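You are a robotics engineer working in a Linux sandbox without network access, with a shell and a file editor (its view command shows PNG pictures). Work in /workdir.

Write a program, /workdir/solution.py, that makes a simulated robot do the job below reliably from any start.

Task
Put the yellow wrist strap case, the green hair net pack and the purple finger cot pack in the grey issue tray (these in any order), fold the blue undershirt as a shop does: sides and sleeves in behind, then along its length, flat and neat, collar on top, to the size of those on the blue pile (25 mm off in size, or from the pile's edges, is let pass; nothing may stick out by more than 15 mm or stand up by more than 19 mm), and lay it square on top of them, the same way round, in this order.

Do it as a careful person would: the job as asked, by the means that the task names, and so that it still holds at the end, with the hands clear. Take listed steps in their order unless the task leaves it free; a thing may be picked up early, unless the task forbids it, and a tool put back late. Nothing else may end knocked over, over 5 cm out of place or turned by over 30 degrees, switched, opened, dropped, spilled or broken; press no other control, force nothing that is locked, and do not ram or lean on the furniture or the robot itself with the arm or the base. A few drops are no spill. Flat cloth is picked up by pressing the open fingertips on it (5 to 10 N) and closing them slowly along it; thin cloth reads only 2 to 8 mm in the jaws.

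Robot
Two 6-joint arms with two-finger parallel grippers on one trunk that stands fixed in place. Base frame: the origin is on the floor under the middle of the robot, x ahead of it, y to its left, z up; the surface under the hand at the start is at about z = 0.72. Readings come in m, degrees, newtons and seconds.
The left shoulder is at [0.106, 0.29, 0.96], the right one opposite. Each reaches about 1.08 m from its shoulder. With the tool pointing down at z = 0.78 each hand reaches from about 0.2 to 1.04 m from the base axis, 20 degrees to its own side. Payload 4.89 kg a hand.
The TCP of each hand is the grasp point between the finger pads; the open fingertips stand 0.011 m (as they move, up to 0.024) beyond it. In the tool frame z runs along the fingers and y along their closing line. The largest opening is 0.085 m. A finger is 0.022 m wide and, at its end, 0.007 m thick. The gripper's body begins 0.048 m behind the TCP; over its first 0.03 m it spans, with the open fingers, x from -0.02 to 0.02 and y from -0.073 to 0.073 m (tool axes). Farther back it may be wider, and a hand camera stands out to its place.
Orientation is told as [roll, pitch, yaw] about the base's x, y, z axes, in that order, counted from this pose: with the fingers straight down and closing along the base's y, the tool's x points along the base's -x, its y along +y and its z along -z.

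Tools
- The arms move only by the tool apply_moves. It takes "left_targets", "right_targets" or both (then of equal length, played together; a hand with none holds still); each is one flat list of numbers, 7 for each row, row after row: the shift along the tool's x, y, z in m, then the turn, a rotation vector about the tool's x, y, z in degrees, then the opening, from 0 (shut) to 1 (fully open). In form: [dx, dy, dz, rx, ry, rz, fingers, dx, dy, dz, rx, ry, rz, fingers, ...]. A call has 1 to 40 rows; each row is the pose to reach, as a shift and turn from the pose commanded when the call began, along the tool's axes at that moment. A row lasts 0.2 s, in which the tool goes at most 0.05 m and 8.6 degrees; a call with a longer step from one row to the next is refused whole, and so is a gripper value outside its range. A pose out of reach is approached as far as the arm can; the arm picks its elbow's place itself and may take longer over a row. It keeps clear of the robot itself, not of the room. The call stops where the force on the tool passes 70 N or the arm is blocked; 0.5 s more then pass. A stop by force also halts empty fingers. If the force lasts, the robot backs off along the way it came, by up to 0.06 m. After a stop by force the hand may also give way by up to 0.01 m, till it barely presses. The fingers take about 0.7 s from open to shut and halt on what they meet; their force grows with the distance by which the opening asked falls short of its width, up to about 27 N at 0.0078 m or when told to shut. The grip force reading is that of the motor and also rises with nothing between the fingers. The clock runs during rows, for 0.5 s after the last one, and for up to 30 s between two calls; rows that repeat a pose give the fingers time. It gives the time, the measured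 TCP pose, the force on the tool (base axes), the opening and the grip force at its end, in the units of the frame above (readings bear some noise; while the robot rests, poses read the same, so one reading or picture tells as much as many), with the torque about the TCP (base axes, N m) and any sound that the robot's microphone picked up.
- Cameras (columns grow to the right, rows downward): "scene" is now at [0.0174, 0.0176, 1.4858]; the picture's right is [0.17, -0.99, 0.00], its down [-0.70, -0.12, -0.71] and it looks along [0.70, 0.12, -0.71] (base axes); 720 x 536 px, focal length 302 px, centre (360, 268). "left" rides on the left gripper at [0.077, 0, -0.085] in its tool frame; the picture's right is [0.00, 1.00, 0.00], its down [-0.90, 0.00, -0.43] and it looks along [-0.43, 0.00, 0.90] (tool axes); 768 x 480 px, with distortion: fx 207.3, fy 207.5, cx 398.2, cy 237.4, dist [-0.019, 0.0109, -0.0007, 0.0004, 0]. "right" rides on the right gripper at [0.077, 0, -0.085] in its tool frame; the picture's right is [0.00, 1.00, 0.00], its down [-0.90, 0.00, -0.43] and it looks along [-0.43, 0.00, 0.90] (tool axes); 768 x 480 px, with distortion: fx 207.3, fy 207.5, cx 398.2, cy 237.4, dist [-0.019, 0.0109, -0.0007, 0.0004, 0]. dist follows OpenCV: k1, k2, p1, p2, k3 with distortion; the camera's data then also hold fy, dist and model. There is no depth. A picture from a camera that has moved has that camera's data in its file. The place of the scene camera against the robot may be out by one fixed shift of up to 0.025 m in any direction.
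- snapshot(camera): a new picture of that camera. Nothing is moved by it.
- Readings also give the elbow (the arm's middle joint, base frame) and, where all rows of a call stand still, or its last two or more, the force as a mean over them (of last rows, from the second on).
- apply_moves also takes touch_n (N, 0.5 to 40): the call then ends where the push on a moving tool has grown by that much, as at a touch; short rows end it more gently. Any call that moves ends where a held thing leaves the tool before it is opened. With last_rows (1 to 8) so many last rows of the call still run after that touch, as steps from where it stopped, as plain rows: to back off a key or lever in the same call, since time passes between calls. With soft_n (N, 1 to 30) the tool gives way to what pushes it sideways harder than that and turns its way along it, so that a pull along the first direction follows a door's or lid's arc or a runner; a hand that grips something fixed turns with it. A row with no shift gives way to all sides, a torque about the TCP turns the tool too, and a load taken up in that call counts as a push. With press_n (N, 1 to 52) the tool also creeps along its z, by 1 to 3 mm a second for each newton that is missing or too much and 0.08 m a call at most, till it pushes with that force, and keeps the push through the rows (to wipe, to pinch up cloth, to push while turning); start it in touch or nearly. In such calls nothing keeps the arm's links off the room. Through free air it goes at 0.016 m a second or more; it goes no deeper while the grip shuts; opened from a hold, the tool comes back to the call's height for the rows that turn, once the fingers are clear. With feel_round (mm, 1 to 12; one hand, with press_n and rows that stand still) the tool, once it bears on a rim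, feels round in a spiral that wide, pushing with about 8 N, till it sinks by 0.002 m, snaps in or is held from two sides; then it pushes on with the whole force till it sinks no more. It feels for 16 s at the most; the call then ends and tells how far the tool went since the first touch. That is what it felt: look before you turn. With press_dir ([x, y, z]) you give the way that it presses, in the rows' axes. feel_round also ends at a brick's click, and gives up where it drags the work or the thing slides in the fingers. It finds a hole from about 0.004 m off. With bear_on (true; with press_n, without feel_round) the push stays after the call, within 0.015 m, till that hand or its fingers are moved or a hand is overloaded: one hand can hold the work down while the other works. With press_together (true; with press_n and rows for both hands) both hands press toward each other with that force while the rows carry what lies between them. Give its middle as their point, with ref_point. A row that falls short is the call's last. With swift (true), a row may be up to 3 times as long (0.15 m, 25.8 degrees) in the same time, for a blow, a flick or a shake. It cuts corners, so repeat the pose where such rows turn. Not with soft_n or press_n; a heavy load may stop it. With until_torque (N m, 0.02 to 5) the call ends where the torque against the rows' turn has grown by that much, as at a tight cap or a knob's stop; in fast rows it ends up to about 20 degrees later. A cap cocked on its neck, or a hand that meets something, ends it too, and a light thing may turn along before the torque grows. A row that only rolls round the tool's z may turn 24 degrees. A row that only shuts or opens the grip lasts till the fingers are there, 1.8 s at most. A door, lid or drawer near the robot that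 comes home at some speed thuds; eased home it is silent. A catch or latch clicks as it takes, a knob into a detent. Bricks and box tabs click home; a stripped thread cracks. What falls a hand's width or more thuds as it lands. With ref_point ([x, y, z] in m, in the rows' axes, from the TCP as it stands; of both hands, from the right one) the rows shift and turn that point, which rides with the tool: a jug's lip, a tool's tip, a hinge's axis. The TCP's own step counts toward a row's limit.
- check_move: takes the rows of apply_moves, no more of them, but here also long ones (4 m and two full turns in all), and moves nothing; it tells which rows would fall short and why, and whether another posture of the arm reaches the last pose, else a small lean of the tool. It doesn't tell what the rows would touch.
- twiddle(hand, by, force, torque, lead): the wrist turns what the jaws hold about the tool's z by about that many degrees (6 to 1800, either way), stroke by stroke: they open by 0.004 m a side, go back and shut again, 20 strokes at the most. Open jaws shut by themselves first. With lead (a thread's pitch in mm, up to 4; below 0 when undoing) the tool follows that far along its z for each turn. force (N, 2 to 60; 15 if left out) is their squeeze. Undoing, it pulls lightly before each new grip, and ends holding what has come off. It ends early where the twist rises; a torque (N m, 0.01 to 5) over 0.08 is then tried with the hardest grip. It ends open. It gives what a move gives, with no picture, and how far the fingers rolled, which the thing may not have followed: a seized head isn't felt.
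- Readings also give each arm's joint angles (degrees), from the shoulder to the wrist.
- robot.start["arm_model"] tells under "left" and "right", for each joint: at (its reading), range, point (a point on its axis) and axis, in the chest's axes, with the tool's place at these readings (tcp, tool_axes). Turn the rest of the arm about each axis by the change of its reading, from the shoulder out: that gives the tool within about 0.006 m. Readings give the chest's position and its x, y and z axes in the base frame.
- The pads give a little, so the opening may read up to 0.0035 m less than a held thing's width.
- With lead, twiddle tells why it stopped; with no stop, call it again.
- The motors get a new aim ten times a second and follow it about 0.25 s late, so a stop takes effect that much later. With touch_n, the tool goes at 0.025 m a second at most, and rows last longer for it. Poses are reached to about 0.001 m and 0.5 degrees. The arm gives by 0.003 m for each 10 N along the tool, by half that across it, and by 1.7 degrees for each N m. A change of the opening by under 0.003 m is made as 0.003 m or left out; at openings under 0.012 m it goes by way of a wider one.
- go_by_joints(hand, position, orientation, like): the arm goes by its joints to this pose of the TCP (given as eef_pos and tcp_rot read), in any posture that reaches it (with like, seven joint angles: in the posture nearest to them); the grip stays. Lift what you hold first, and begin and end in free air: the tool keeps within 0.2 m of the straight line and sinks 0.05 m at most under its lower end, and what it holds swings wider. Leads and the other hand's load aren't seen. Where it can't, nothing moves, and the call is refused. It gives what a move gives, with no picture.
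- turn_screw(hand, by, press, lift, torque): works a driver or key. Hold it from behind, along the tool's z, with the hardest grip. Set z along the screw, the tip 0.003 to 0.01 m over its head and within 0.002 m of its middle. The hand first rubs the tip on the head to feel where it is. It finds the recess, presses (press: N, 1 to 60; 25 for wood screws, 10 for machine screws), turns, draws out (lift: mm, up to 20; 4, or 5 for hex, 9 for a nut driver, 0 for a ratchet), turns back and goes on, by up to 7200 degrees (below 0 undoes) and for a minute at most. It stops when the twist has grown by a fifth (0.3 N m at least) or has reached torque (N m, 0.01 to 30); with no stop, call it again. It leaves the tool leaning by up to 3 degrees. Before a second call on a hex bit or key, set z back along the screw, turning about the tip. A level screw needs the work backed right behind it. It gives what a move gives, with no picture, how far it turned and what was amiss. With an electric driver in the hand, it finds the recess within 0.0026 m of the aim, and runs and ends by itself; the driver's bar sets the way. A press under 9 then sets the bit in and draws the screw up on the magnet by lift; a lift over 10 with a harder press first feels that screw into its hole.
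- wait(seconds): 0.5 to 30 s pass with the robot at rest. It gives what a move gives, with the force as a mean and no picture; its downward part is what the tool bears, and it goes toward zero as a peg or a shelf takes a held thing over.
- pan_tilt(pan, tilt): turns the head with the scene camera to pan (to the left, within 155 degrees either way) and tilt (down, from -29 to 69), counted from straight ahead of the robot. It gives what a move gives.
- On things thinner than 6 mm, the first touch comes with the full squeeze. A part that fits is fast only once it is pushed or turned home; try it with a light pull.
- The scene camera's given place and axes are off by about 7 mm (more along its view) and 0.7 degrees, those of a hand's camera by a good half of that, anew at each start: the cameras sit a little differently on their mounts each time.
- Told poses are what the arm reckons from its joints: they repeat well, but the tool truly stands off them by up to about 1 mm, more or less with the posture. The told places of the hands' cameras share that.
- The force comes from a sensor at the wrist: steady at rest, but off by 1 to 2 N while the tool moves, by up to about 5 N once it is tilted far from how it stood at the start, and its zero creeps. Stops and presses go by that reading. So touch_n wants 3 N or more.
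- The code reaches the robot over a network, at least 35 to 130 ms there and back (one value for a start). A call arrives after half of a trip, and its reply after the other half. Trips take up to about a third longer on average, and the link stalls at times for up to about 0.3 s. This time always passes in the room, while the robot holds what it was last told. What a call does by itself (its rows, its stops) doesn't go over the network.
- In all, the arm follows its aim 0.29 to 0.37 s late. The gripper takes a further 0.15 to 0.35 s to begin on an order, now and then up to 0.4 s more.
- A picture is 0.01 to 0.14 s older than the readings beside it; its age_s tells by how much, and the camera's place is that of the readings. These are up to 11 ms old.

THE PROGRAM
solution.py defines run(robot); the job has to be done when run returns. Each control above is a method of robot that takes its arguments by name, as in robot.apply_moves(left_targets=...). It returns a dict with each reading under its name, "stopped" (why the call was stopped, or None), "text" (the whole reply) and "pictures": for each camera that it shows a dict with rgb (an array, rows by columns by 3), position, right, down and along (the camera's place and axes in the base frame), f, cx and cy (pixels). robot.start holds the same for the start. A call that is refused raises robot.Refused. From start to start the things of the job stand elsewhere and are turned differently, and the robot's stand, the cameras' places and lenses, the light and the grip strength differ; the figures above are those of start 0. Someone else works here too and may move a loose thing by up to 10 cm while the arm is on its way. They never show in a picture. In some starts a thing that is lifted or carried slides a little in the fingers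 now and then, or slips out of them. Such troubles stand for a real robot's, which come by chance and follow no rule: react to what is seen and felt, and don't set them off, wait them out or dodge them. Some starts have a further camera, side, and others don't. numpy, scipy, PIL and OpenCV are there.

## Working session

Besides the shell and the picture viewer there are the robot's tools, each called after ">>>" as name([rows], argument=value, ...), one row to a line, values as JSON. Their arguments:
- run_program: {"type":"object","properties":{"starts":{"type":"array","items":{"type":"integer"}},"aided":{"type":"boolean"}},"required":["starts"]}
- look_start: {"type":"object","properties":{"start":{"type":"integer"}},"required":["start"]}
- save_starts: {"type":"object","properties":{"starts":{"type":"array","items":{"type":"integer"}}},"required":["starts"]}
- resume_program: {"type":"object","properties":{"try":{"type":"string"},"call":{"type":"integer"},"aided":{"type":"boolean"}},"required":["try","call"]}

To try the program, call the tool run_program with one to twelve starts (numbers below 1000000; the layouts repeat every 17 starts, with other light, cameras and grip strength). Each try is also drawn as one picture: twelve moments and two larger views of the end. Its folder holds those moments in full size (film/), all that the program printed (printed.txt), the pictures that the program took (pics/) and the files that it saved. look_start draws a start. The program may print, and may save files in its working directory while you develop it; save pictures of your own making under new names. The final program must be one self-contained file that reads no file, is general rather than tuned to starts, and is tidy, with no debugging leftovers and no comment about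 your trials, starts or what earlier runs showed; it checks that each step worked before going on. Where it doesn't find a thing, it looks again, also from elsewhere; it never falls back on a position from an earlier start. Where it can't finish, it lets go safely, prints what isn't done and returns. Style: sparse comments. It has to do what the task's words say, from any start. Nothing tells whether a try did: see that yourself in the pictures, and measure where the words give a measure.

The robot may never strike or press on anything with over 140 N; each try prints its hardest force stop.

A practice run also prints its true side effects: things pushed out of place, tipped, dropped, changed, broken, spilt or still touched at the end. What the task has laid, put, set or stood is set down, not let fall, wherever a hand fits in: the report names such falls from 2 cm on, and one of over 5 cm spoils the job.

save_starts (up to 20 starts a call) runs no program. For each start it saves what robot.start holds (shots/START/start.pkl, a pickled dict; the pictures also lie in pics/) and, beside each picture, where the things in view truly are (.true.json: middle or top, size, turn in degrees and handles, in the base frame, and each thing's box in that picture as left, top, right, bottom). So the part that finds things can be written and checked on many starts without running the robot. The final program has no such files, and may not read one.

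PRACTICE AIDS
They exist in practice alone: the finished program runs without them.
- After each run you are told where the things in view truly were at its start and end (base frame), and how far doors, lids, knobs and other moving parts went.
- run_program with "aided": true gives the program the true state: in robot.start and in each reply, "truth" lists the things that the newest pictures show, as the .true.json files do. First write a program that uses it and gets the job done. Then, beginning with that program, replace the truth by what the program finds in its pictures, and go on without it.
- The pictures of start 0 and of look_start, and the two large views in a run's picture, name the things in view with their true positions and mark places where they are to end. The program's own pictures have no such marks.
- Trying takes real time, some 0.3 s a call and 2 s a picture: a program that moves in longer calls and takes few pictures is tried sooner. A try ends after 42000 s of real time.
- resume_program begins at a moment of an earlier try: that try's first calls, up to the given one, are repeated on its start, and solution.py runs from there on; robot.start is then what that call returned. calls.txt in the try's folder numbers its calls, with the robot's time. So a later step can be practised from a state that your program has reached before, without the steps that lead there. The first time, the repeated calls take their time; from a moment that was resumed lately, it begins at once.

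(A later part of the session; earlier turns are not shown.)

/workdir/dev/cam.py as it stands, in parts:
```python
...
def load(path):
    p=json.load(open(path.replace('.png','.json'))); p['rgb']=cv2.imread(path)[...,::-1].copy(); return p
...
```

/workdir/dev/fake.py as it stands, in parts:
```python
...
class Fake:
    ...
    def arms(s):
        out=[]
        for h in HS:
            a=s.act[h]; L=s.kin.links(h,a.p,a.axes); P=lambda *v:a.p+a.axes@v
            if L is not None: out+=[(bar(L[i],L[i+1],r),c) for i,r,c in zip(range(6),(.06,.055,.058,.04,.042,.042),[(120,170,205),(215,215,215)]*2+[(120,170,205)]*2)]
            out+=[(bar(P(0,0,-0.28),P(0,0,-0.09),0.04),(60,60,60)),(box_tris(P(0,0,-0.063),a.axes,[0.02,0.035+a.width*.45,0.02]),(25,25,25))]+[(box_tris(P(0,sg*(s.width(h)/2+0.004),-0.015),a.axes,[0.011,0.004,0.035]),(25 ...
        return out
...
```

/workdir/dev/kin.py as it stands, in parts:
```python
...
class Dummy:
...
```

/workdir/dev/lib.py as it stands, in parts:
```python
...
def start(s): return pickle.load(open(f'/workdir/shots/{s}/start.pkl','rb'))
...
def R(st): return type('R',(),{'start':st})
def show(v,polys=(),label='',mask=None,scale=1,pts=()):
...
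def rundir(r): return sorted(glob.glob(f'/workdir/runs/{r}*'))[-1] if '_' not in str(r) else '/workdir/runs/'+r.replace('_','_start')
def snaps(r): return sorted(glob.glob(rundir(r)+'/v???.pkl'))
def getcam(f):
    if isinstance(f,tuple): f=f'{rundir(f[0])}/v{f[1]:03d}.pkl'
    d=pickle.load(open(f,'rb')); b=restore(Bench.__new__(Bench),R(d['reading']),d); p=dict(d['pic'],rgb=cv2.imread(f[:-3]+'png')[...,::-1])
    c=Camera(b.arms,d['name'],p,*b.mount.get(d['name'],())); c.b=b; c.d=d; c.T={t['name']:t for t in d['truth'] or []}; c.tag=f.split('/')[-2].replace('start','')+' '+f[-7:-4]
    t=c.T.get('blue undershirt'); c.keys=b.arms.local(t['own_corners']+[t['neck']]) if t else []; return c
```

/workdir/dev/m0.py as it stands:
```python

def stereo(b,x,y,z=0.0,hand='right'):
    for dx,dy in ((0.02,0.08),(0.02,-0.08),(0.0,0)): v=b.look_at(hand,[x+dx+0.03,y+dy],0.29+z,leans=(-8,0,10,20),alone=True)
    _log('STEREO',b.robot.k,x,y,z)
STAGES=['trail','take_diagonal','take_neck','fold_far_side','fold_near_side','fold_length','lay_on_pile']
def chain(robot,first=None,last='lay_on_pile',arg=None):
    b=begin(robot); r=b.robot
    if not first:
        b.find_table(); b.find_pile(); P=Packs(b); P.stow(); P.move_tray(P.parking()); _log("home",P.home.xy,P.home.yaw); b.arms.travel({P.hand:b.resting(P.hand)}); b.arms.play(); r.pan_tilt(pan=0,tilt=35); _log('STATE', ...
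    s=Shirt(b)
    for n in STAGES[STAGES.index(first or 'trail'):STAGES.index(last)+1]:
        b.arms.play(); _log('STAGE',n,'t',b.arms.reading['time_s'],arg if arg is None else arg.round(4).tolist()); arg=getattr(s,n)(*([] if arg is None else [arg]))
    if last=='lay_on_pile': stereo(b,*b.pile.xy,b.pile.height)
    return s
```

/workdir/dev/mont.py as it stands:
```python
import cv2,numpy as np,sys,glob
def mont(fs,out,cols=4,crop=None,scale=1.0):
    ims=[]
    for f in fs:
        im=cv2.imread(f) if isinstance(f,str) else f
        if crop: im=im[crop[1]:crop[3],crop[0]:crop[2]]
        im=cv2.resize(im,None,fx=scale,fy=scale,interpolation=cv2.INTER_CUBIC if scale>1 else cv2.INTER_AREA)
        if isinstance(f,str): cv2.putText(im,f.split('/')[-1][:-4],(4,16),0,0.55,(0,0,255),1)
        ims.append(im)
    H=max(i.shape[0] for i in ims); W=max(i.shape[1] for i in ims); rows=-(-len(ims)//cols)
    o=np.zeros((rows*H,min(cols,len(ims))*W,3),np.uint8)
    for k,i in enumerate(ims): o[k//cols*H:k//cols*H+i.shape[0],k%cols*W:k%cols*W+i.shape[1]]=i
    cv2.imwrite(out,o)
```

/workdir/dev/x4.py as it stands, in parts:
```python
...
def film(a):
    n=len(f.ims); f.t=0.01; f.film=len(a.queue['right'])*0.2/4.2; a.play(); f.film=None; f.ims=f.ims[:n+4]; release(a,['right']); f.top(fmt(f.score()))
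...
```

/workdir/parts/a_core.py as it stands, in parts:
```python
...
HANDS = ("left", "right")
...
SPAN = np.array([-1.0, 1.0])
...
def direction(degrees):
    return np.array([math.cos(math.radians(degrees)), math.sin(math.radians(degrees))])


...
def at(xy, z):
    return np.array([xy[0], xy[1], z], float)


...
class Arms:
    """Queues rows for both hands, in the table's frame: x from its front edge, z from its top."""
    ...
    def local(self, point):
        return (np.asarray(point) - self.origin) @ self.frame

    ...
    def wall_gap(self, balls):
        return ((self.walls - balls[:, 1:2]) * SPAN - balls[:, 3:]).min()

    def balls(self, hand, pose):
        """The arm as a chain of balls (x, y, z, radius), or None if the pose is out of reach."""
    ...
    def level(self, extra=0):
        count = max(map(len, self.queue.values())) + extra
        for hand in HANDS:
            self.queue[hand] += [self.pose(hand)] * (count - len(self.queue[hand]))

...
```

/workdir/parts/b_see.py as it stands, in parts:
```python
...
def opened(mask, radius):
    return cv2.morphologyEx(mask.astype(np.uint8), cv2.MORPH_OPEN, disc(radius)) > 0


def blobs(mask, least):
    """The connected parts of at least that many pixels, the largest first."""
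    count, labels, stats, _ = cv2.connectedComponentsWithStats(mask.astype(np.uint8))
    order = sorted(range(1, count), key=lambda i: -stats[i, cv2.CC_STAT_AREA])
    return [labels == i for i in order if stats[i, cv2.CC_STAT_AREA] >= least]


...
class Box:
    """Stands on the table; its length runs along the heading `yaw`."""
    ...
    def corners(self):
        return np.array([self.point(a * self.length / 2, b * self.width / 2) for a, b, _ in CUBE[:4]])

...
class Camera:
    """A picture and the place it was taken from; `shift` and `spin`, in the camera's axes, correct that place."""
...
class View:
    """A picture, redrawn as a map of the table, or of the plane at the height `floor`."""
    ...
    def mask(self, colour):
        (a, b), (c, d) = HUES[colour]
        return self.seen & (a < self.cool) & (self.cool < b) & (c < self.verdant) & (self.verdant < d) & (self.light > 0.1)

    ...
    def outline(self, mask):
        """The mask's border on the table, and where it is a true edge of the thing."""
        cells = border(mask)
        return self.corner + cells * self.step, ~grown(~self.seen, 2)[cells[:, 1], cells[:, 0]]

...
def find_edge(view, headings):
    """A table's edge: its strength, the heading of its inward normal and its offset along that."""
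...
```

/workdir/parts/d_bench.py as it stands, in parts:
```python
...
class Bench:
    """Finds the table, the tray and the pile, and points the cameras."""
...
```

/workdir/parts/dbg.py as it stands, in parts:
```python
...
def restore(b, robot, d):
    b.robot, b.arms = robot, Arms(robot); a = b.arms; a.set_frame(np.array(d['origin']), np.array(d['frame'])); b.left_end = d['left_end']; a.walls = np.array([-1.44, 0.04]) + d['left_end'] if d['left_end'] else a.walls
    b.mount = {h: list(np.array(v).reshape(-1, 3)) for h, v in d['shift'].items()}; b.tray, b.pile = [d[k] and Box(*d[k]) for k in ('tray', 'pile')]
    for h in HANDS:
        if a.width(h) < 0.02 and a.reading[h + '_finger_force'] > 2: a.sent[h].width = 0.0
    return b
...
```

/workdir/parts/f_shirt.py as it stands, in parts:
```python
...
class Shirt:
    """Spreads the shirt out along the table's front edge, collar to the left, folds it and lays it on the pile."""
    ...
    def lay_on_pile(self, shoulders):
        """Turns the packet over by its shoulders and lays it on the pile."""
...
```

```bash
cd /workdir/dev; python sh.py 041_29 '' 5 0.64 | cut -c1-330; cp ../v/a.png ../v/c.png
```

```text
STAGE trail t 94.9 None
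  snap v027 right [[.077,-.077,.002],[.153,-.109,.002],[.178,-.199,.001],[.13,-.004,.001],[.316,-.153,.002]] top 0.832
  snap v028 left [[.077,-.077,.002],[.153,-.109,.002],[.178,-.199,.001],[.13,-.004,.001],[.316,-.153,.002]] top 0.832
#47 t102.7 7 |l [.127,-.022,.029] F[-1.2,.4,9.1] w0.0352 |r [.079,-.574,.33] F[-.3,.3,-.1] w0.0851 
#48 t104.2 1 |l [.127,-.022,.031] F[.2,.7,8.8] w0.0051 
#49 t107.0 10 |l [.183,-.189,.768] F[2.1,.9,1.6] w0.0047 |r [.08,-.573,.33] F[.0,.3,.0] w0.0851 
#50 t110.5 14 |l [.199,.318,.234] F[.4,-.5,-.1] w0.004 |r [.08,-.574,.33] F[-.1,.5,.0] w0.0851 
STAGE take_diagonal t 110.5 None
#51 t112.4 5 |l [.199,.319,.234] F[.4,-.5,-.7] w0.004 |r [.16,-.222,.289] F[-.5,.2,.0] w0.0851 
  snap v029 right [[.21,.133,.001],[.101,-.116,.002],[.136,-.203,.013],[.21,.332,.194],[.236,.082,.024]] top 0.96
#52 t116.4 15 |l [.199,.318,.234] F[.5,-.7,-.3] w0.004 |r [.078,-.118,.025] F[-.6,.0,5.1] w0.0047 
#53 t119.5 12 |l [.119,.247,.544] F[.2,-1.9,-1.1] w0.004 |r [.12,-.351,.543] F[.2,2.7,-.5] w0.0044 
#54 t121.3 2 touch_n=3 |l [.12,.265,.543] F[-.2,-3.4,-.8] w0.004 |r [.12,-.368,.544] F[.2,3.1,-.5] w0.0044 STOP
#55 t126.1 20 |l [.438,.329,.186] F[.1,-2.1,-.6] w0.004 |r [.439,-.29,.184] F[-.3,1.9,-.4] w0.0044 
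#56 t128.8 7 |l [.419,.23,.184] F[-.1,.0,-.4] w0.0352 |r [.439,-.291,.183] F[-.1,.1,-.7] w0.0044 
STAGE take_neck t 128.8 None
#57 t130.8 6 |l [.159,.059,.29] F[.9,-.3,.0] w0.0851 |r [.439,-.29,.184] F[-.2,.4,-1.0] w0.0044 
  snap v030 left [[.289,.016,.009],[.454,-.307,.146],[.166,-.153,.003],[.45,.241,.026],[.288,.196,.002]] top 0.915
#58 t133.3 8 |l [.241,.129,.025] F[-.5,.0,5.1] w0.0348 |r [.439,-.291,.184] F[-.3,.3,-.5] w0.0044 
#59 t139.0 1 |l [.241,.129,.026] F[1.3,.2,6.7] w0.0044 
#60 t143.0 15 |l [.12,.248,.525] F[.6,-1.3,-.4] w0.0025 |r [.119,-.284,.624] F[-.1,1.1,-1.0] w0.0044 
#61 t145.2 2 touch_n=3 |l [.12,.276,.519] F[.6,-2.5,-.4] w0.0025 |r [.12,-.312,.629] F[-.1,2.3,-1.2] w0.0044 STOP
#62 t149.8 19 |l [.369,.329,.095] F[.0,-1.1,-.3] w0.0025 |r [.417,-.257,.116] F[-.3,1.0,-.3] w0.0044 
#63 t152.3 6 |l [.369,.324,.159] F[.3,.4,-.4] w0.0355 |r [.417,-.253,.143] F[-.2,.2,-.3] w0.0352 
STAGE fold_far_side t 152.3 None
#64 t154.3 6 |l [.184,.229,.33] F[.2,-.5,.1] w0.0851 |r [.417,-.253,.144] F[.1,.1,.0] w0.0352 
  snap v031 left [[.205,-.328,.002],[.452,-.265,.008],[.246,.101,.007],[-.014,.196,-.014],[.34,.331,.002]] top 0.781
  snap v032 right [[.205,-.328,.002],[.452,-.265,.008],[.246,.101,.007],[-.014,.196,-.014],[.34,.331,.002]] top 0.781
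#66 t159.1 10 |l [.2,.292,.023] F[-.6,-.2,4.4] w0.05 |r [.292,-.269,.019] F[-1.3,.4,8.1] w0.0699 
#67 t160.0 1 |l [.201,.292,.023] F[-.5,-.1,7.0] w0.05 |r [.292,-.269,.019] F[-1.3,.3,8.3] w0.0699 
#68 t161.9 3 |l [.201,.292,.026] F[1.5,-.2,6.0] w0.0044 |r [.292,-.269,.027] F[.5,.2,6.2] w0.0047 
#69 t164.1 7 |l [.149,.249,.544] F[.1,-.9,-.9] w0.0044 |r [.15,-.339,.544] F[.1,.8,-1.1] w0.004 
#70 t166.2 1 touch_n=3 |l [.15,.274,.544] F[.3,-2.1,-1.1] w0.0044 |r [.15,-.364,.543] F[-.2,3.0,-.8] w0.004 STOP
#71 t171.0 20 |l [.439,.329,.095] F[.2,-.7,-.3] w0.0044 |r [.439,-.29,.095] F[.0,.4,.3] w0.004 
#72 t173.7 6 |l [.478,.328,.163] F[.2,-.3,-.5] w0.0352 |r [.477,-.266,.164] F[.1,.3,-.1] w0.0348 
STAGE fold_near_side t 173.7 None
#73 t175.6 6 |l [.184,.228,.331] F[.1,-.4,-.2] w0.0851 |r [.477,-.266,.164] F[.0,.3,-.5] w0.0348 
  snap v033 left [[.429,-.298,.008],[.162,-.307,.009],[.031,.238,.008],[.298,.249,.008],[.393,.364,.002]] top 0.745
  snap v034 right [[.429,-.298,.008],[.162,-.307,.009],[.031,.238,.008],[.298,.249,.008],[.393,.364,.002]] top 0.745
#75 t182.4 17 |l [.028,.216,.025] F[.6,-1.1,1.0] w0.0029 |r [.175,-.301,.094] F[-.4,.5,.4] w0.0471 
#76 t186.7 17 |l [.042,.214,.034] F[.6,-.2,-.6] w0.0029 |r [.184,-.295,.025] F[-.3,.3,.0] w0.0029 
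#77 t192.5 25 |l [.228,.218,.046] F[.2,2.5,-.4] w0.0029 |r [.125,-.288,.044] F[-.4,-.1,-.9] w0.0029 
#78 t194.6 4 |l [.251,.212,.128] F[1.1,1.9,-1.2] w0.0348 |r [.15,-.293,.124] F[-.2,.2,-.8] w0.0348 
STAGE fold_length t 194.6 None
#79 t196.7 6 |l [.125,.248,.33] F[.1,-.3,-.5] w0.0847 |r [.15,-.294,.124] F[-.3,.1,-.6] w0.0348 
  snap v035 left [[.204,-.305,.008],[.125,-.293,.016],[.223,.242,.019],[.076,.24,.005],[.17,.355,.002]] top 0.751
  snap v036 right [[.204,-.305,.008],[.125,-.293,.016],[.223,.242,.019],[.076,.24,.005],[.17,.355,.002]] top 0.751
#81 t203.6 17 |l [.07,-.288,.027] F[1.3,-1.3,.6] w0.0029 |r [.284,-.294,.096] F[.0,.2,.0] w0.0445 
#82 t207.8 17 |l [.072,-.276,.036] F[.6,-1.1,.6] w0.0029 |r [.285,-.284,.028] F[-1.0,-.3,5.9] w0.004 
#83 t213.2 23 |l [.051,-.213,.317] F[.7,-.7,.1] w0.0029 |r [.266,-.214,.318] F[-.3,-.4,.2] w0.0036 
  snap v037 left [[.182,-.217,.313],[.101,-.192,.269],[.221,.016,.018],[.074,.015,.005],[.17,.131,.002]] top 1.036
#84 t216.4 11 |l [.05,.117,.046] F[1.0,1.3,2.2] w0.0029 |r [.254,.11,.05] F[-.4,-.6,.7] w0.0036 
#85 t218.7 4 |l [.045,.145,.124] F[.9,1.5,1.6] w0.0348 |r [.24,.128,.132] F[-.1,-.2,-.2] w0.0348 
STAGE lay_on_pile t 218.7 [[.0179,.124],[.2969,.1216]]
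  snap v038 right [[.182,.126,.007],[.1,.095,.007],[.222,.032,.013],[.076,.028,.005],[.171,.143,.002]] top 0.76
  snap v039 left [[.182,.126,.007],[.1,.095,.007],[.222,.032,.013],[.076,.028,.005],[.171,.143,.002]] top 0.76
#88 t228.3 19 |l [.275,.105,.029] F[.4,2.4,7.9] w0.008 |r [.036,.118,.099] F[-.3,-.4,.2] w0.0532 
#89 t232.4 17 |l [.274,.09,.038] F[.6,-.7,4.3] w0.0076 |r [.035,.106,.03] F[-.5,1.3,5.4] w0.008 
#90 t236.8 17 |l [.268,-.187,.316] F[.2,.3,-.2] w0.0076 |r [.031,-.193,.318] F[.1,.4,-.9] w0.0076 
#91 t241.3 26 |l [.023,-.458,.318] F[5.7,-6.6,.3] w0.0076 |r [.107,-.69,.323] F[-4.3,7.4,-.3] w0.008 STOP
FAIL run:1392 run:1423 chain:1419 lay_on_pile:1342 check:1113 _spyplay:1398 play:283 call:1378 RuntimeError: stopped in row 19 (right hand): the arm was blocked; the commanded pose is now the measured one
```

View /workdir/v/c.png

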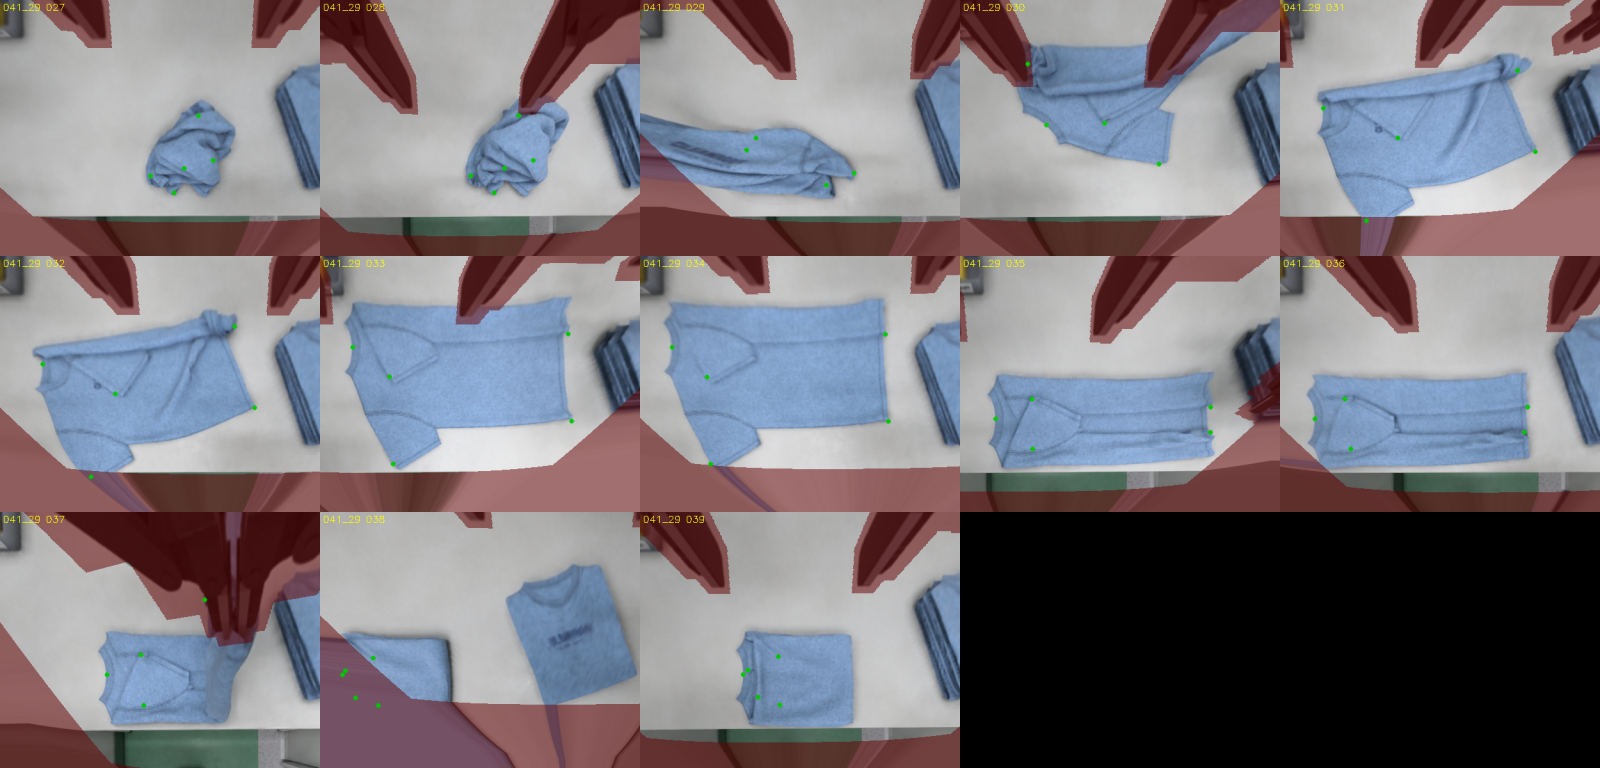

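View /workdir/v/b.png

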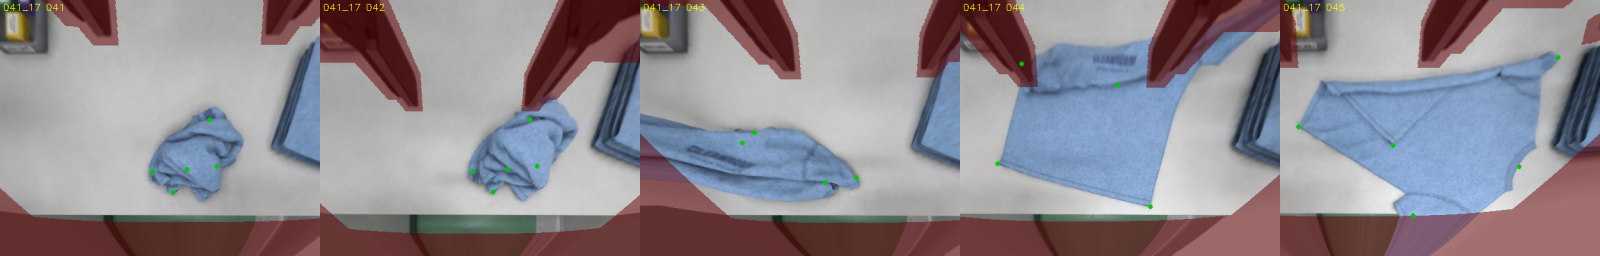

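```bash
cd /workdir/dev; python - <<'E'
from lib import *
for r in ('040_41','041_17','041_29'):
    names={}
    for f in snaps(r):
        d=pickle.load(open(f,'rb'))
        for t in d['truth'] or []:
            if 'folded' in t['name']: names.setdefault(t['name'],[]).append((f[-7:-4],t))
    for n,v in names.items(): print(r,n,v[0],v[-1])
    c=getcam(snaps(r)[-1]); print(r,'pile',(c.b.arms.origin+c.b.arms.frame@at(c.b.pile.xy,0)).round(3),c.b.pile.yaw)
E
sed -n 14,50p ../runs/041_start17/log.txt | cut -c1-150 | grep -v "snap"; grep -c . ../runs/041_start17/calls.txt
```

```text
040_41 folded blue undershirt ('003', {'name': 'folded blue undershirt', 'centre': [0.753, -0.463, 0.769], 'size': [0.286, 0.372, 0.02], 'yaw': -89.0, 'tilt': 0, 'foot_top_z': [0.759, 0.779]}) ('042', {'name': 'folded blue undershirt', 'centre': [0.765, -0.458, 0.729], 'size': [0.286, 0.372, 0.02], 'yaw': -91.0, 'tilt': 0, 'foot_top_z': [0.716, 0.742]})
040_41 pile [ 0.745 -0.463  0.72 ] 1.0890324115753174
041_17 folded blue undershirt ('004', {'name': 'folded blue undershirt', 'centre': [0.889, -0.503, 0.769], 'size': [0.286, 0.372, 0.02], 'yaw': -108.0, 'tilt': 0, 'foot_top_z': [0.759, 0.779]}) ('045', {'name': 'folded blue undershirt', 'centre': [0.897, -0.495, 0.729], 'size': [0.286, 0.372, 0.02], 'yaw': -109.0, 'tilt': 0, 'foot_top_z': [0.716, 0.742]})
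041_17 pile [ 0.88  -0.503  0.72 ] -18.059654235839844
041_29 folded blue undershirt ('004', {'name': 'folded blue undershirt', 'centre': [0.799, -0.564, 0.769], 'size': [0.286, 0.372, 0.02], 'yaw': -71.0, 'tilt': 0, 'foot_top_z': [0.759, 0.779]}) ('039', {'name': 'folded blue undershirt', 'centre': [0.804, -0.563, 0.729], 'size': [0.286, 0.372, 0.02], 'yaw': -72.0, 'tilt': 0, 'foot_top_z': [0.716, 0.742]})
041_29 pile [ 0.792 -0.568  0.72 ] 19.714488983154297
#8 [35s t=17.1] 5 |l [0.05,0.315,0.33] F[0.9,0.7,-0.1] w0.0853 |r [0.312,-0.512,0.37] F[1.7,-0.3,0.2] w0.0853 
#9 [41s t=19.4] 7 |l [0.203,0.285,0.39] F[0.2,2.1,-0.7] w0.0853 |r [0.21,-0.164,0.37] F[1.6,-0.7,0.2] w0.0853 
#10 [45s t=21.3] 4 |l [0.424,0.248,0.246] F[0.2,2.0,0.6] w0.0853 |r [0.21,-0.165,0.37] F[1.5,-0.6,-0.6] w0.0853 
#11 [50s t=23.5] 6 |l [0.297,0.31,0.108] F[0.5,0.7,0.2] w0.0853 |r [0.21,-0.165,0.37] F[0.9,-0.8,-0.4] w0.0853 
#12 [53s t=25.0] 3 |l [0.303,0.338,0.058] F[-0.6,0.7,-0.2] w0.0693 
#13 [56s t=26.9] 1 touch_n=6 |l [0.303,0.338,0.03] F[-0.3,1.0,0.6] w0.0693 
#14 [58s t=28.6] 2 |l [0.302,0.338,0.03] F[-0.7,0.9,1.2] w0.048 
#15 [62s t=30.9] 11 |l [0.379,0.28,0.075] F[-0.2,1.7,0.4] w0.0372 STOP  row 8 (left hand): the held thing left the tool; the comman
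#16 [65s t=32.8] 4 |l [0.379,0.281,0.135] F[-0.1,1.6,-0.1] w0.0553 
#17 [67s t=34.3] 4 |l [0.203,0.285,0.39] F[0.5,1.0,-0.4] w0.0853 |r [0.21,-0.164,0.37] F[1.1,-0.0,-0.2] w0.0853 
#18 [71s t=36.3] 4 |l [0.424,0.247,0.246] F[0.0,2.5,-0.4] w0.0853 |r [0.21,-0.165,0.37] F[0.6,-0.9,-0.1] w0.0853 
#19 [74s t=38.3] 5 |l [0.314,0.3,0.109] F[-0.4,1.6,-0.2] w0.0853 |r [0.21,-0.165,0.37] F[1.0,-0.7,0.0] w0.0853 
#20 [77s t=39.8] 3 |l [0.323,0.327,0.058] F[-0.3,0.9,0.3] w0.0693 
#21 [80s t=41.4] 1 touch_n=6 |l [0.324,0.327,0.046] F[-0.1,1.8,0.7] w0.0693 STOP  row 1 (left hand): the force on the tool changed by as much
#22 [84s t=43.1] 5 |l [0.324,0.332,0.1] F[0.5,0.6,-1.0] w0.0125 |r [0.21,-0.164,0.37] F[0.4,-0.5,0.1] w0.0853 
#23 [89s t=46.3] 2 touch_n=3 |l [0.324,0.332,0.04] F[-0.3,0.4,-0.7] w0.0125 
#24 [92s t=48.0] 5 |l [0.202,0.285,0.389] F[0.1,1.4,-0.5] w0.0853 |r [0.21,-0.164,0.37] F[1.3,-0.2,-0.6] w0.0853 
#25 [97s t=49.8] 4 |l [0.423,0.247,0.246] F[1.5,1.3,0.2] w0.0853 |r [0.21,-0.165,0.369] F[1.0,-0.8,-0.6] w0.0853 
#26 [101s t=51.8] 5 |l [0.255,0.281,0.109] F[0.2,2.0,0.7] w0.0853 |r [0.21,-0.165,0.37] F[1.0,-0.8,-0.3] w0.0853 
#27 [104s t=53.3] 3 |l [0.262,0.309,0.057] F[-0.6,0.8,0.2] w0.07 
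#28 [107s t=55.1] 1 touch_n=6 |l [0.262,0.309,0.03] F[-1.2,1.2,-0.5] w0.07 
#29 [110s t=56.7] 2 |l [0.262,0.309,0.03] F[-0.7,1.3,-0.1] w0.048 
#30 [117s t=59.4] 10 |l [0.445,0.23,0.075] F[0.0,2.5,0.2] w0.048 
slide [-0.0003 -0.0001]
136
```

```bash
cd /workdir/dev; tail -2 ../runs/041_start29/calls.txt | cut -c1-600; python - <<'E'
from lib import *
ims=[]
c=getcam(('041_29',38)); p=c.b.pile; v=View(c,x=p.xy[0]+SPAN*0.25,y=p.xy[1]+SPAN*0.25,step=0.001,floor=0.055); t=c.d['truth']; t=[q for q in t if 'folded' in q['name']][0]
T=Box(*c.b.arms.local(t['centre'])[:2],t['yaw']+90,0.372,0.286,0.057); ims.append(show(v,[p.corners(),T.corners()],c.tag)); print(p.length,p.width,p.height)
pts=v.outline(blobs(opened(v.mask('blue'),2),5000)[0])[0]; u=(pts-p.xy)@direction(p.yaw); w=(pts-p.xy)@direction(p.yaw+90); print(u.min(),u.max(),w.min(),w.max())
c=getcam(('041_29',39)); v=View(c,x=(-0.08,0.42),y=(-0.27,0.23),step=0.001,floor=0.012); ims.append(show(v,[],c.tag,pts=c.keys))
f=cv2.imread(rundir('041_29')+'/film.png'); ims.append(cv2.resize(f[520:,:640],(660,500))); 
cv2.imwrite('/workdir/v/a.png',np.hstack([i[:500] for i in ims]))
E
```

```text
129 236.8 s apply_moves
130 241.3 s apply_moves
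0.34228961181640627 0.27250491333007815 0.05868404861360724
-0.1728815143272576 0.17371276053457882 -0.13883626568940152 0.13809945672810828
```

View /workdir/v/a.png

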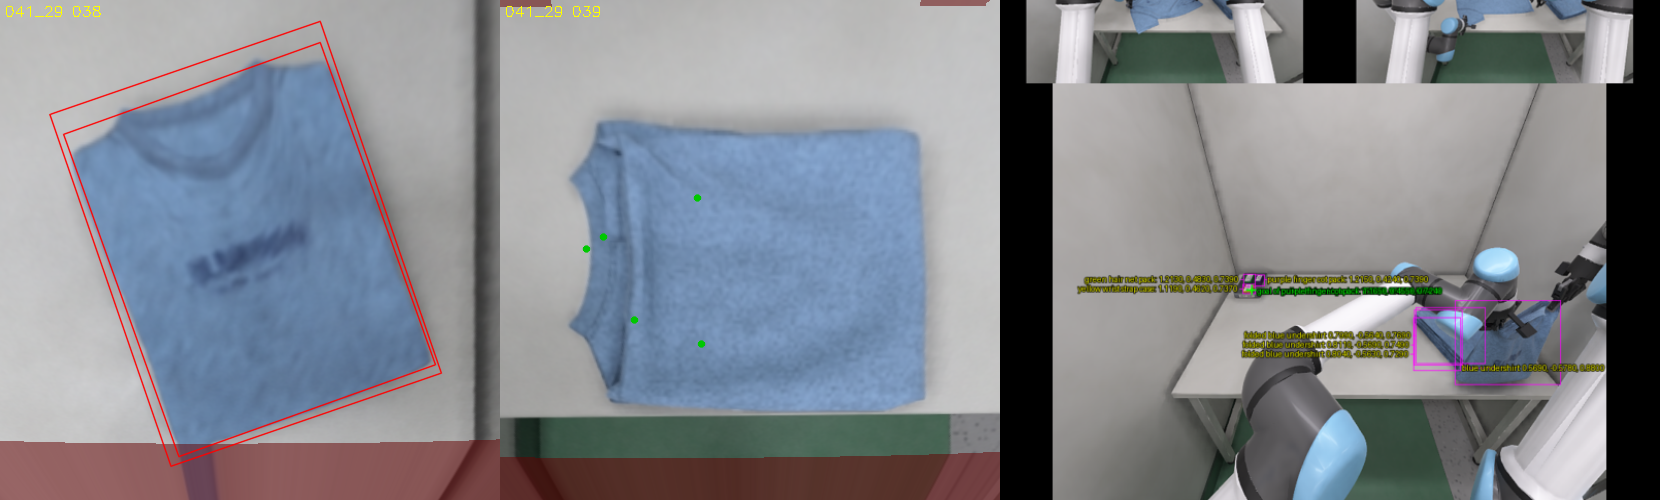

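```bash
cd /workdir/dev; cat > rp.py <<'E'
from kin import *
r='041_29'; c=getcam((r,38)); d=c.d; b=restore(Bench.__new__(Bench),Dummy(dict(d['reading'])),d); S=Shirt(b); a=b.arms
ks=iter((38,39)); b.look=lambda name,**w: View(getcam((r,next(ks))),**w)
P=Arms.play
def play(s,**k):
    s.level(); Q=[{h:s.queue[h][i] for h in HANDS} for i in range(len(s.queue['left']))]
    if len(Q)>22:
        for i,q in enumerate(Q):
            A,B=(s.balls(h,q[h]) for h in HANDS); D=cdist(A[:,:3],B[:,:3])-A[:,3:]-B[:,3]; j=np.argmin(B[:,1]-B[:,3])
            print(i+1,*[(q[h].p.round(3).tolist(),q[h].axes[:,2].round(2).tolist()) for h in HANDS],'arm %.3f'%D.min(),np.array(np.unravel_index(D.argmin(),D.shape)),'wall %.3f'%s.wall_gap(B),j,B[j].round(2))
    return P(s,**k)
Arms.play=play
S.lay_on_pile(np.array([[.0179,.124],[.2969,.1216]])); print(a.walls)
E
python rp.py | sed -n 12,30p; python - <<'E'
import cv2
f=cv2.imread('/workdir/runs/041_start29/film.png'); cv2.imwrite('/workdir/v/a.png',cv2.resize(f[600:,690:1230],None,fx=1.3,fy=1.3))
E
```

```text
12 ([0.019, -0.429, 0.404], [0.29, -0.53, -0.8]) ([0.075, -0.657, 0.408], [0.02, 0.17, -0.99]) arm 0.132 [60 20] wall 0.074 40 [-0.11 -0.75  0.66  0.04]
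13 ([-0.008, -0.461, 0.403], [0.3, -0.55, -0.78]) ([0.08, -0.703, 0.408], [-0.01, 0.18, -0.98]) arm 0.080 [60 20] wall 0.034 40 [-0.1  -0.79  0.66  0.04]
14 ([-0.008, -0.461, 0.403], [0.3, -0.55, -0.78]) ([0.08, -0.703, 0.408], [-0.01, 0.18, -0.98]) arm 0.080 [60 20] wall 0.034 40 [-0.1  -0.79  0.66  0.04]
15 ([-0.008, -0.461, 0.403], [0.3, -0.55, -0.78]) ([0.08, -0.703, 0.408], [-0.01, 0.18, -0.98]) arm 0.080 [60 20] wall 0.034 40 [-0.1  -0.79  0.66  0.04]
16 ([0.004, -0.458, 0.358], [0.28, -0.51, -0.81]) ([0.091, -0.699, 0.363], [-0.01, 0.18, -0.98]) arm 0.098 [60 20] wall 0.034 40 [-0.09 -0.79  0.61  0.04]
17 ([0.016, -0.454, 0.314], [0.25, -0.48, -0.84]) ([0.103, -0.695, 0.317], [-0.01, 0.18, -0.98]) arm 0.118 [60 20] wall 0.035 40 [-0.08 -0.79  0.57  0.04]
18 ([0.052, -0.441, 0.301], [0.27, -0.48, -0.83]) ([0.14, -0.682, 0.305], [-0.03, 0.2, -0.98]) arm 0.132 [60 20] wall 0.033 40 [-0.03 -0.79  0.56  0.04]
19 ([0.089, -0.428, 0.289], [0.29, -0.48, -0.82]) ([0.178, -0.67, 0.292], [-0.06, 0.22, -0.97]) arm 0.144 [60 20] wall 0.031 40 [ 0.02 -0.8   0.55  0.04]
20 ([0.125, -0.414, 0.276], [0.31, -0.49, -0.82]) ([0.215, -0.657, 0.28], [-0.09, 0.24, -0.97]) arm 0.154 [60 20] wall 0.031 40 [ 0.07 -0.8   0.53  0.04]
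21 ([0.153, -0.404, 0.248], [0.34, -0.5, -0.8]) ([0.244, -0.647, 0.252], [-0.09, 0.24, -0.97]) arm 0.169 [60 20] wall 0.036 40 [ 0.1  -0.79  0.51  0.04]
22 ([0.181, -0.393, 0.22], [0.36, -0.52, -0.78]) ([0.272, -0.637, 0.224], [-0.09, 0.24, -0.97]) arm 0.184 [60 20] wall 0.041 40 [ 0.13 -0.79  0.48  0.04]
23 ([0.209, -0.383, 0.191], [0.39, -0.53, -0.76]) ([0.301, -0.626, 0.196], [-0.09, 0.24, -0.97]) arm 0.197 [60 20] wall 0.046 40 [ 0.16 -0.78  0.45  0.04]
24 ([0.228, -0.375, 0.161], [0.4, -0.59, -0.7]) ([0.321, -0.618, 0.168], [-0.13, 0.18, -0.97]) arm 0.213 [60 20] wall 0.063 40 [ 0.19 -0.76  0.42  0.04]
25 ([0.247, -0.366, 0.131], [0.4, -0.65, -0.65]) ([0.341, -0.61, 0.139], [-0.18, 0.12, -0.98]) arm 0.211 [99 89] wall 0.081 40 [ 0.23 -0.75  0.4   0.04]
26 ([0.266, -0.358, 0.101], [0.4, -0.7, -0.59]) ([0.362, -0.601, 0.11], [-0.22, 0.05, -0.97]) arm 0.207 [99 89] wall 0.099 40 [ 0.27 -0.73  0.37  0.04]
[-0.8695  0.6105]
```

```bash
cd /workdir/dev; python - <<'E'
from lib import *
f=cv2.imread('/workdir/runs/041_start29/film.png'); ims=[cv2.resize(f[585:,690:1230],(620,480))]
best=sorted(range(17),key=lambda s:start(s)['head pan, tilt'][0])[:1]
for s in best: ims.append(cv2.resize(np.ascontiguousarray(start(s)['pictures']['scene']['rgb'][...,::-1]),(645,480)))
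S=[s for s in range(40) if glob.glob(f'/workdir/shots/{s}/start.pkl') and 'side' in start(s)['pictures']]; print(S,[start(s)['pictures']['side']['position'] for s in S])
cv2.imwrite('/workdir/v/a.png',np.hstack(ims))
E
```

```text
[] []
```

View /workdir/v/a.png

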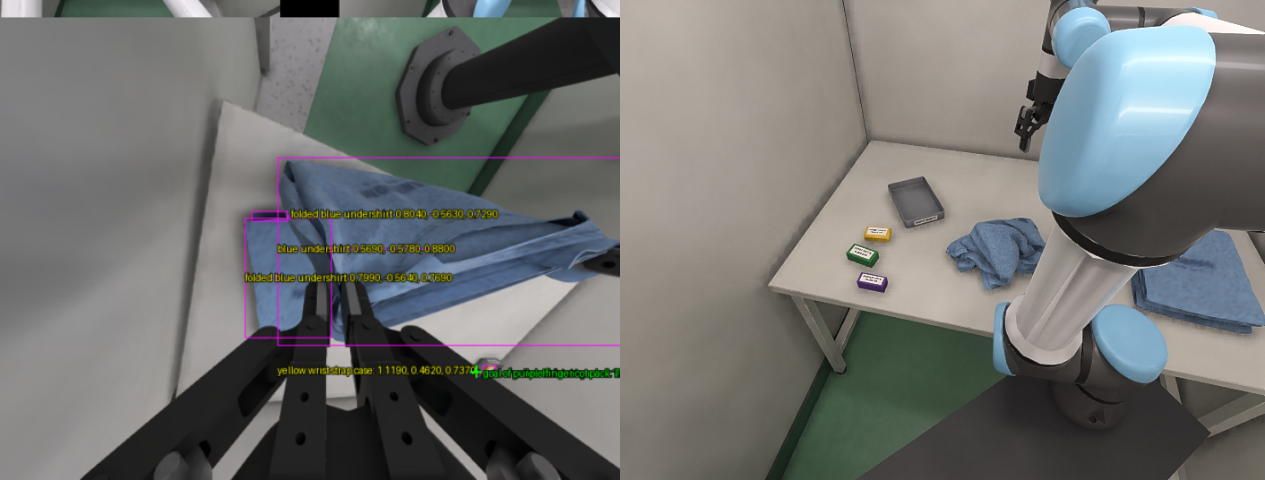

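```bash
cd /workdir/dev; python - <<'E'
from lib import *
LAY=pickle.load(open('layouts.pkl','rb')); ims=[]
def floor(c,L,tag):
    v=View(c,x=(-0.9,0.5),y=(L-1.65,L+0.25),step=0.002,floor=-0.72); im=(v.rgb*190).clip(0,255).astype(np.uint8)[...,::-1].copy()
    for y in (L,L+0.04,L-1.4,L-1.44):
        k=int((y-v.corner[1])/0.002); im[k,::6]=(0,0,255)
    for x in (0,-0.2,-0.4): im[::12,int((x+0.9)/0.002)]=(0,255,255)
    ims.append(im.transpose(1,0,2)[::-1,::-1].copy())
for s in (12,2):
    b=restore(Bench.__new__(Bench),R(start(s)),LAY[s]); floor(Camera(b.arms,'scene',start(s)['pictures']['scene']),b.left_end,s); print(b.left_end)
    v=View(Camera(b.arms,'scene',start(s)['pictures']['scene']),x=(0,0.6),y=(-1.1,-0.6)); print(find_edge(v,[90]),find_edge(View(v.camera,x=(0,0.6),y=(0.2,0.9)),[-90]))
cv2.imwrite('/workdir/v/a.png',np.hstack(ims)[:520])
E
```

```text
0.5495000000000001
(np.float64(2.088673557557026), 90, np.float64(-0.8335)) (np.float64(2.4566456421388225), -90, np.float64(-0.2815000000000001))
0.6235
(np.float64(5.994848708938875), 90, np.float64(-0.7735000000000001)) (np.float64(7.311304962922918), -90, np.float64(-0.6095))
```

View /workdir/v/a.png

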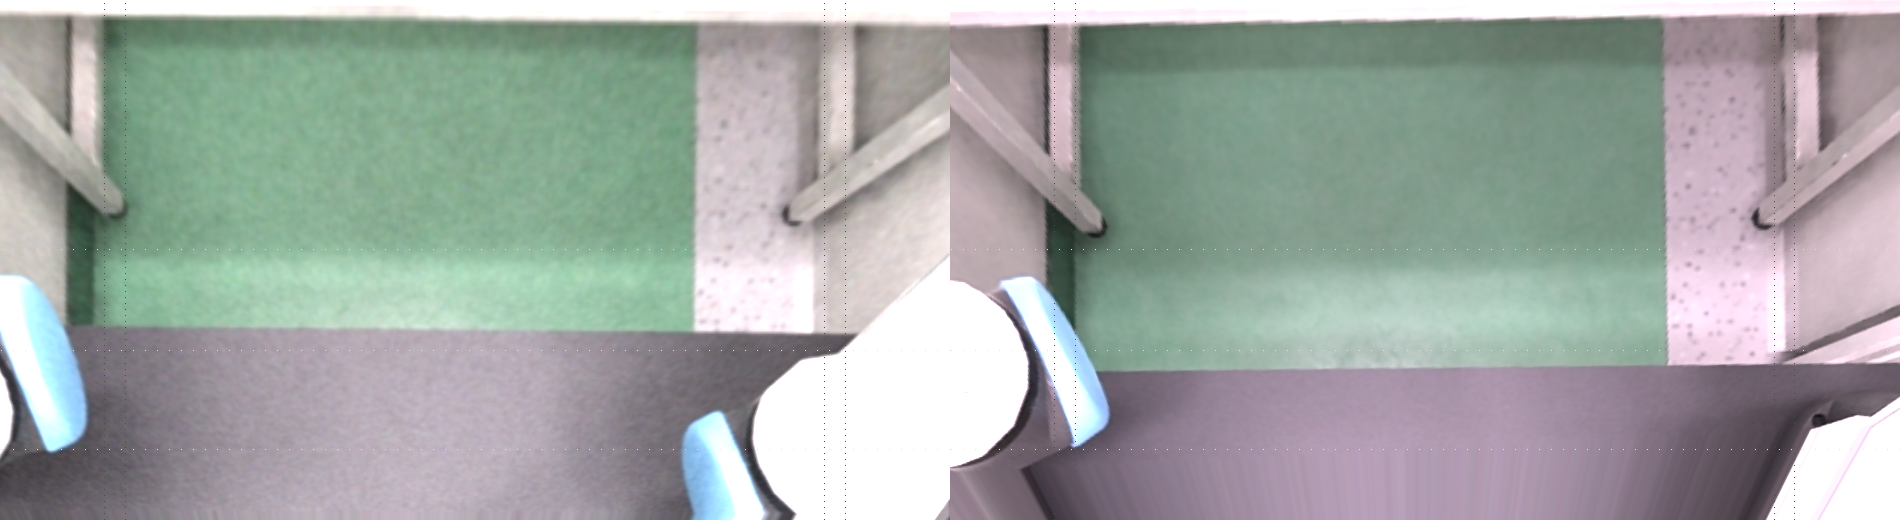

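```bash
cd /workdir/dev; python - <<'E'
from lib import *
r='041_29'; last=getcam((r,38)).d
for k in range(1,12):
    c=getcam((r,k)); 
    if c.name=='scene': continue
    b=restore(Bench.__new__(Bench),R(c.d['reading']),last); c=Camera(b.arms,c.name,c.picture,*b.mount[c.name]); out=[]
    for fl,x,y in ((-0.72,(-0.2,-0.02),(-0.95,-0.75)),(0,(0.05,0.4),(-0.95,-0.75)),(0,(0.05,0.4),(0.48,0.68)),(-0.72,(-0.2,-0.02),(0.48,0.72))):
        try: v=View(c,x=x,y=y,step=0.001,floor=fl)
        except Trouble: out.append(None); continue
        p=np.nanmean(np.where(v.seen,v.light,np.nan),axis=1); g=np.nan_to_num(np.abs(ndimage.gaussian_filter1d(p,2,order=1))); pk=[i for i in range(3,len(g)-3) if g[i]==g[max(0,i-6):i+7].max() and g[i]>0.4*g.max()]
        out.append([(round(y[0]+i/1000,3),int(g[i]*1000)) for i in pk][:3])
    print(k,c.name,c.eye.round(2),*out)
E
```

```text
1 right [-0.03 -0.04  0.38] [(-0.835, 21)] [(-0.822, 17)] [(0.575, 54)] [(0.588, 29), (0.663, 36)]
2 right [-0.03 -0.04  0.38] [(-0.835, 21)] [(-0.822, 17)] [(0.575, 54)] [(0.587, 28), (0.663, 36)]
3 right [ 0.1  -0.44  0.55] [(-0.833, 7)] [(-0.823, 67)] [(0.573, 38)] [(0.584, 4), (0.685, 5)]
4 right [ 0.16 -0.53  0.4 ] [(-0.94, 0), (-0.922, 0), (-0.817, 0)] [(-0.823, 65)] None None
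5 right [ 0.17 -0.54  0.4 ] [(-0.94, 0), (-0.923, 0), (-0.895, 0)] [(-0.822, 94)] [(0.578, 34)] [(0.498, 1), (0.53, 3), (0.599, 1)]
6 left [0.1  0.32 0.4 ] [(-0.946, 2), (-0.934, 2), (-0.921, 2)] None [(0.574, 88)] [(0.573, 18), (0.594, 10)]
7 left [0.1  0.32 0.4 ] None None [(0.574, 68)] [(0.569, 15), (0.591, 7)]
8 right [ 0.18 -0.57  0.44] [(-0.947, 0), (-0.937, 0), (-0.886, 0)] [(-0.824, 81)] None [(0.491, 5), (0.518, 7), (0.538, 5)]
9 left [0.11 0.3  0.46] [(-0.896, 0), (-0.887, 0), (-0.872, 0)] None [(0.574, 70)] [(0.583, 25), (0.602, 13)]
10 left [0.27 0.34 0.3 ] None None [(0.572, 85)] None
11 left [0.05 0.3  0.2 ] None None [(0.573, 72)] [(0.485, 2), (0.567, 1), (0.594, 1)]<stdin>:10: RuntimeWarning: Mean of empty slice
```

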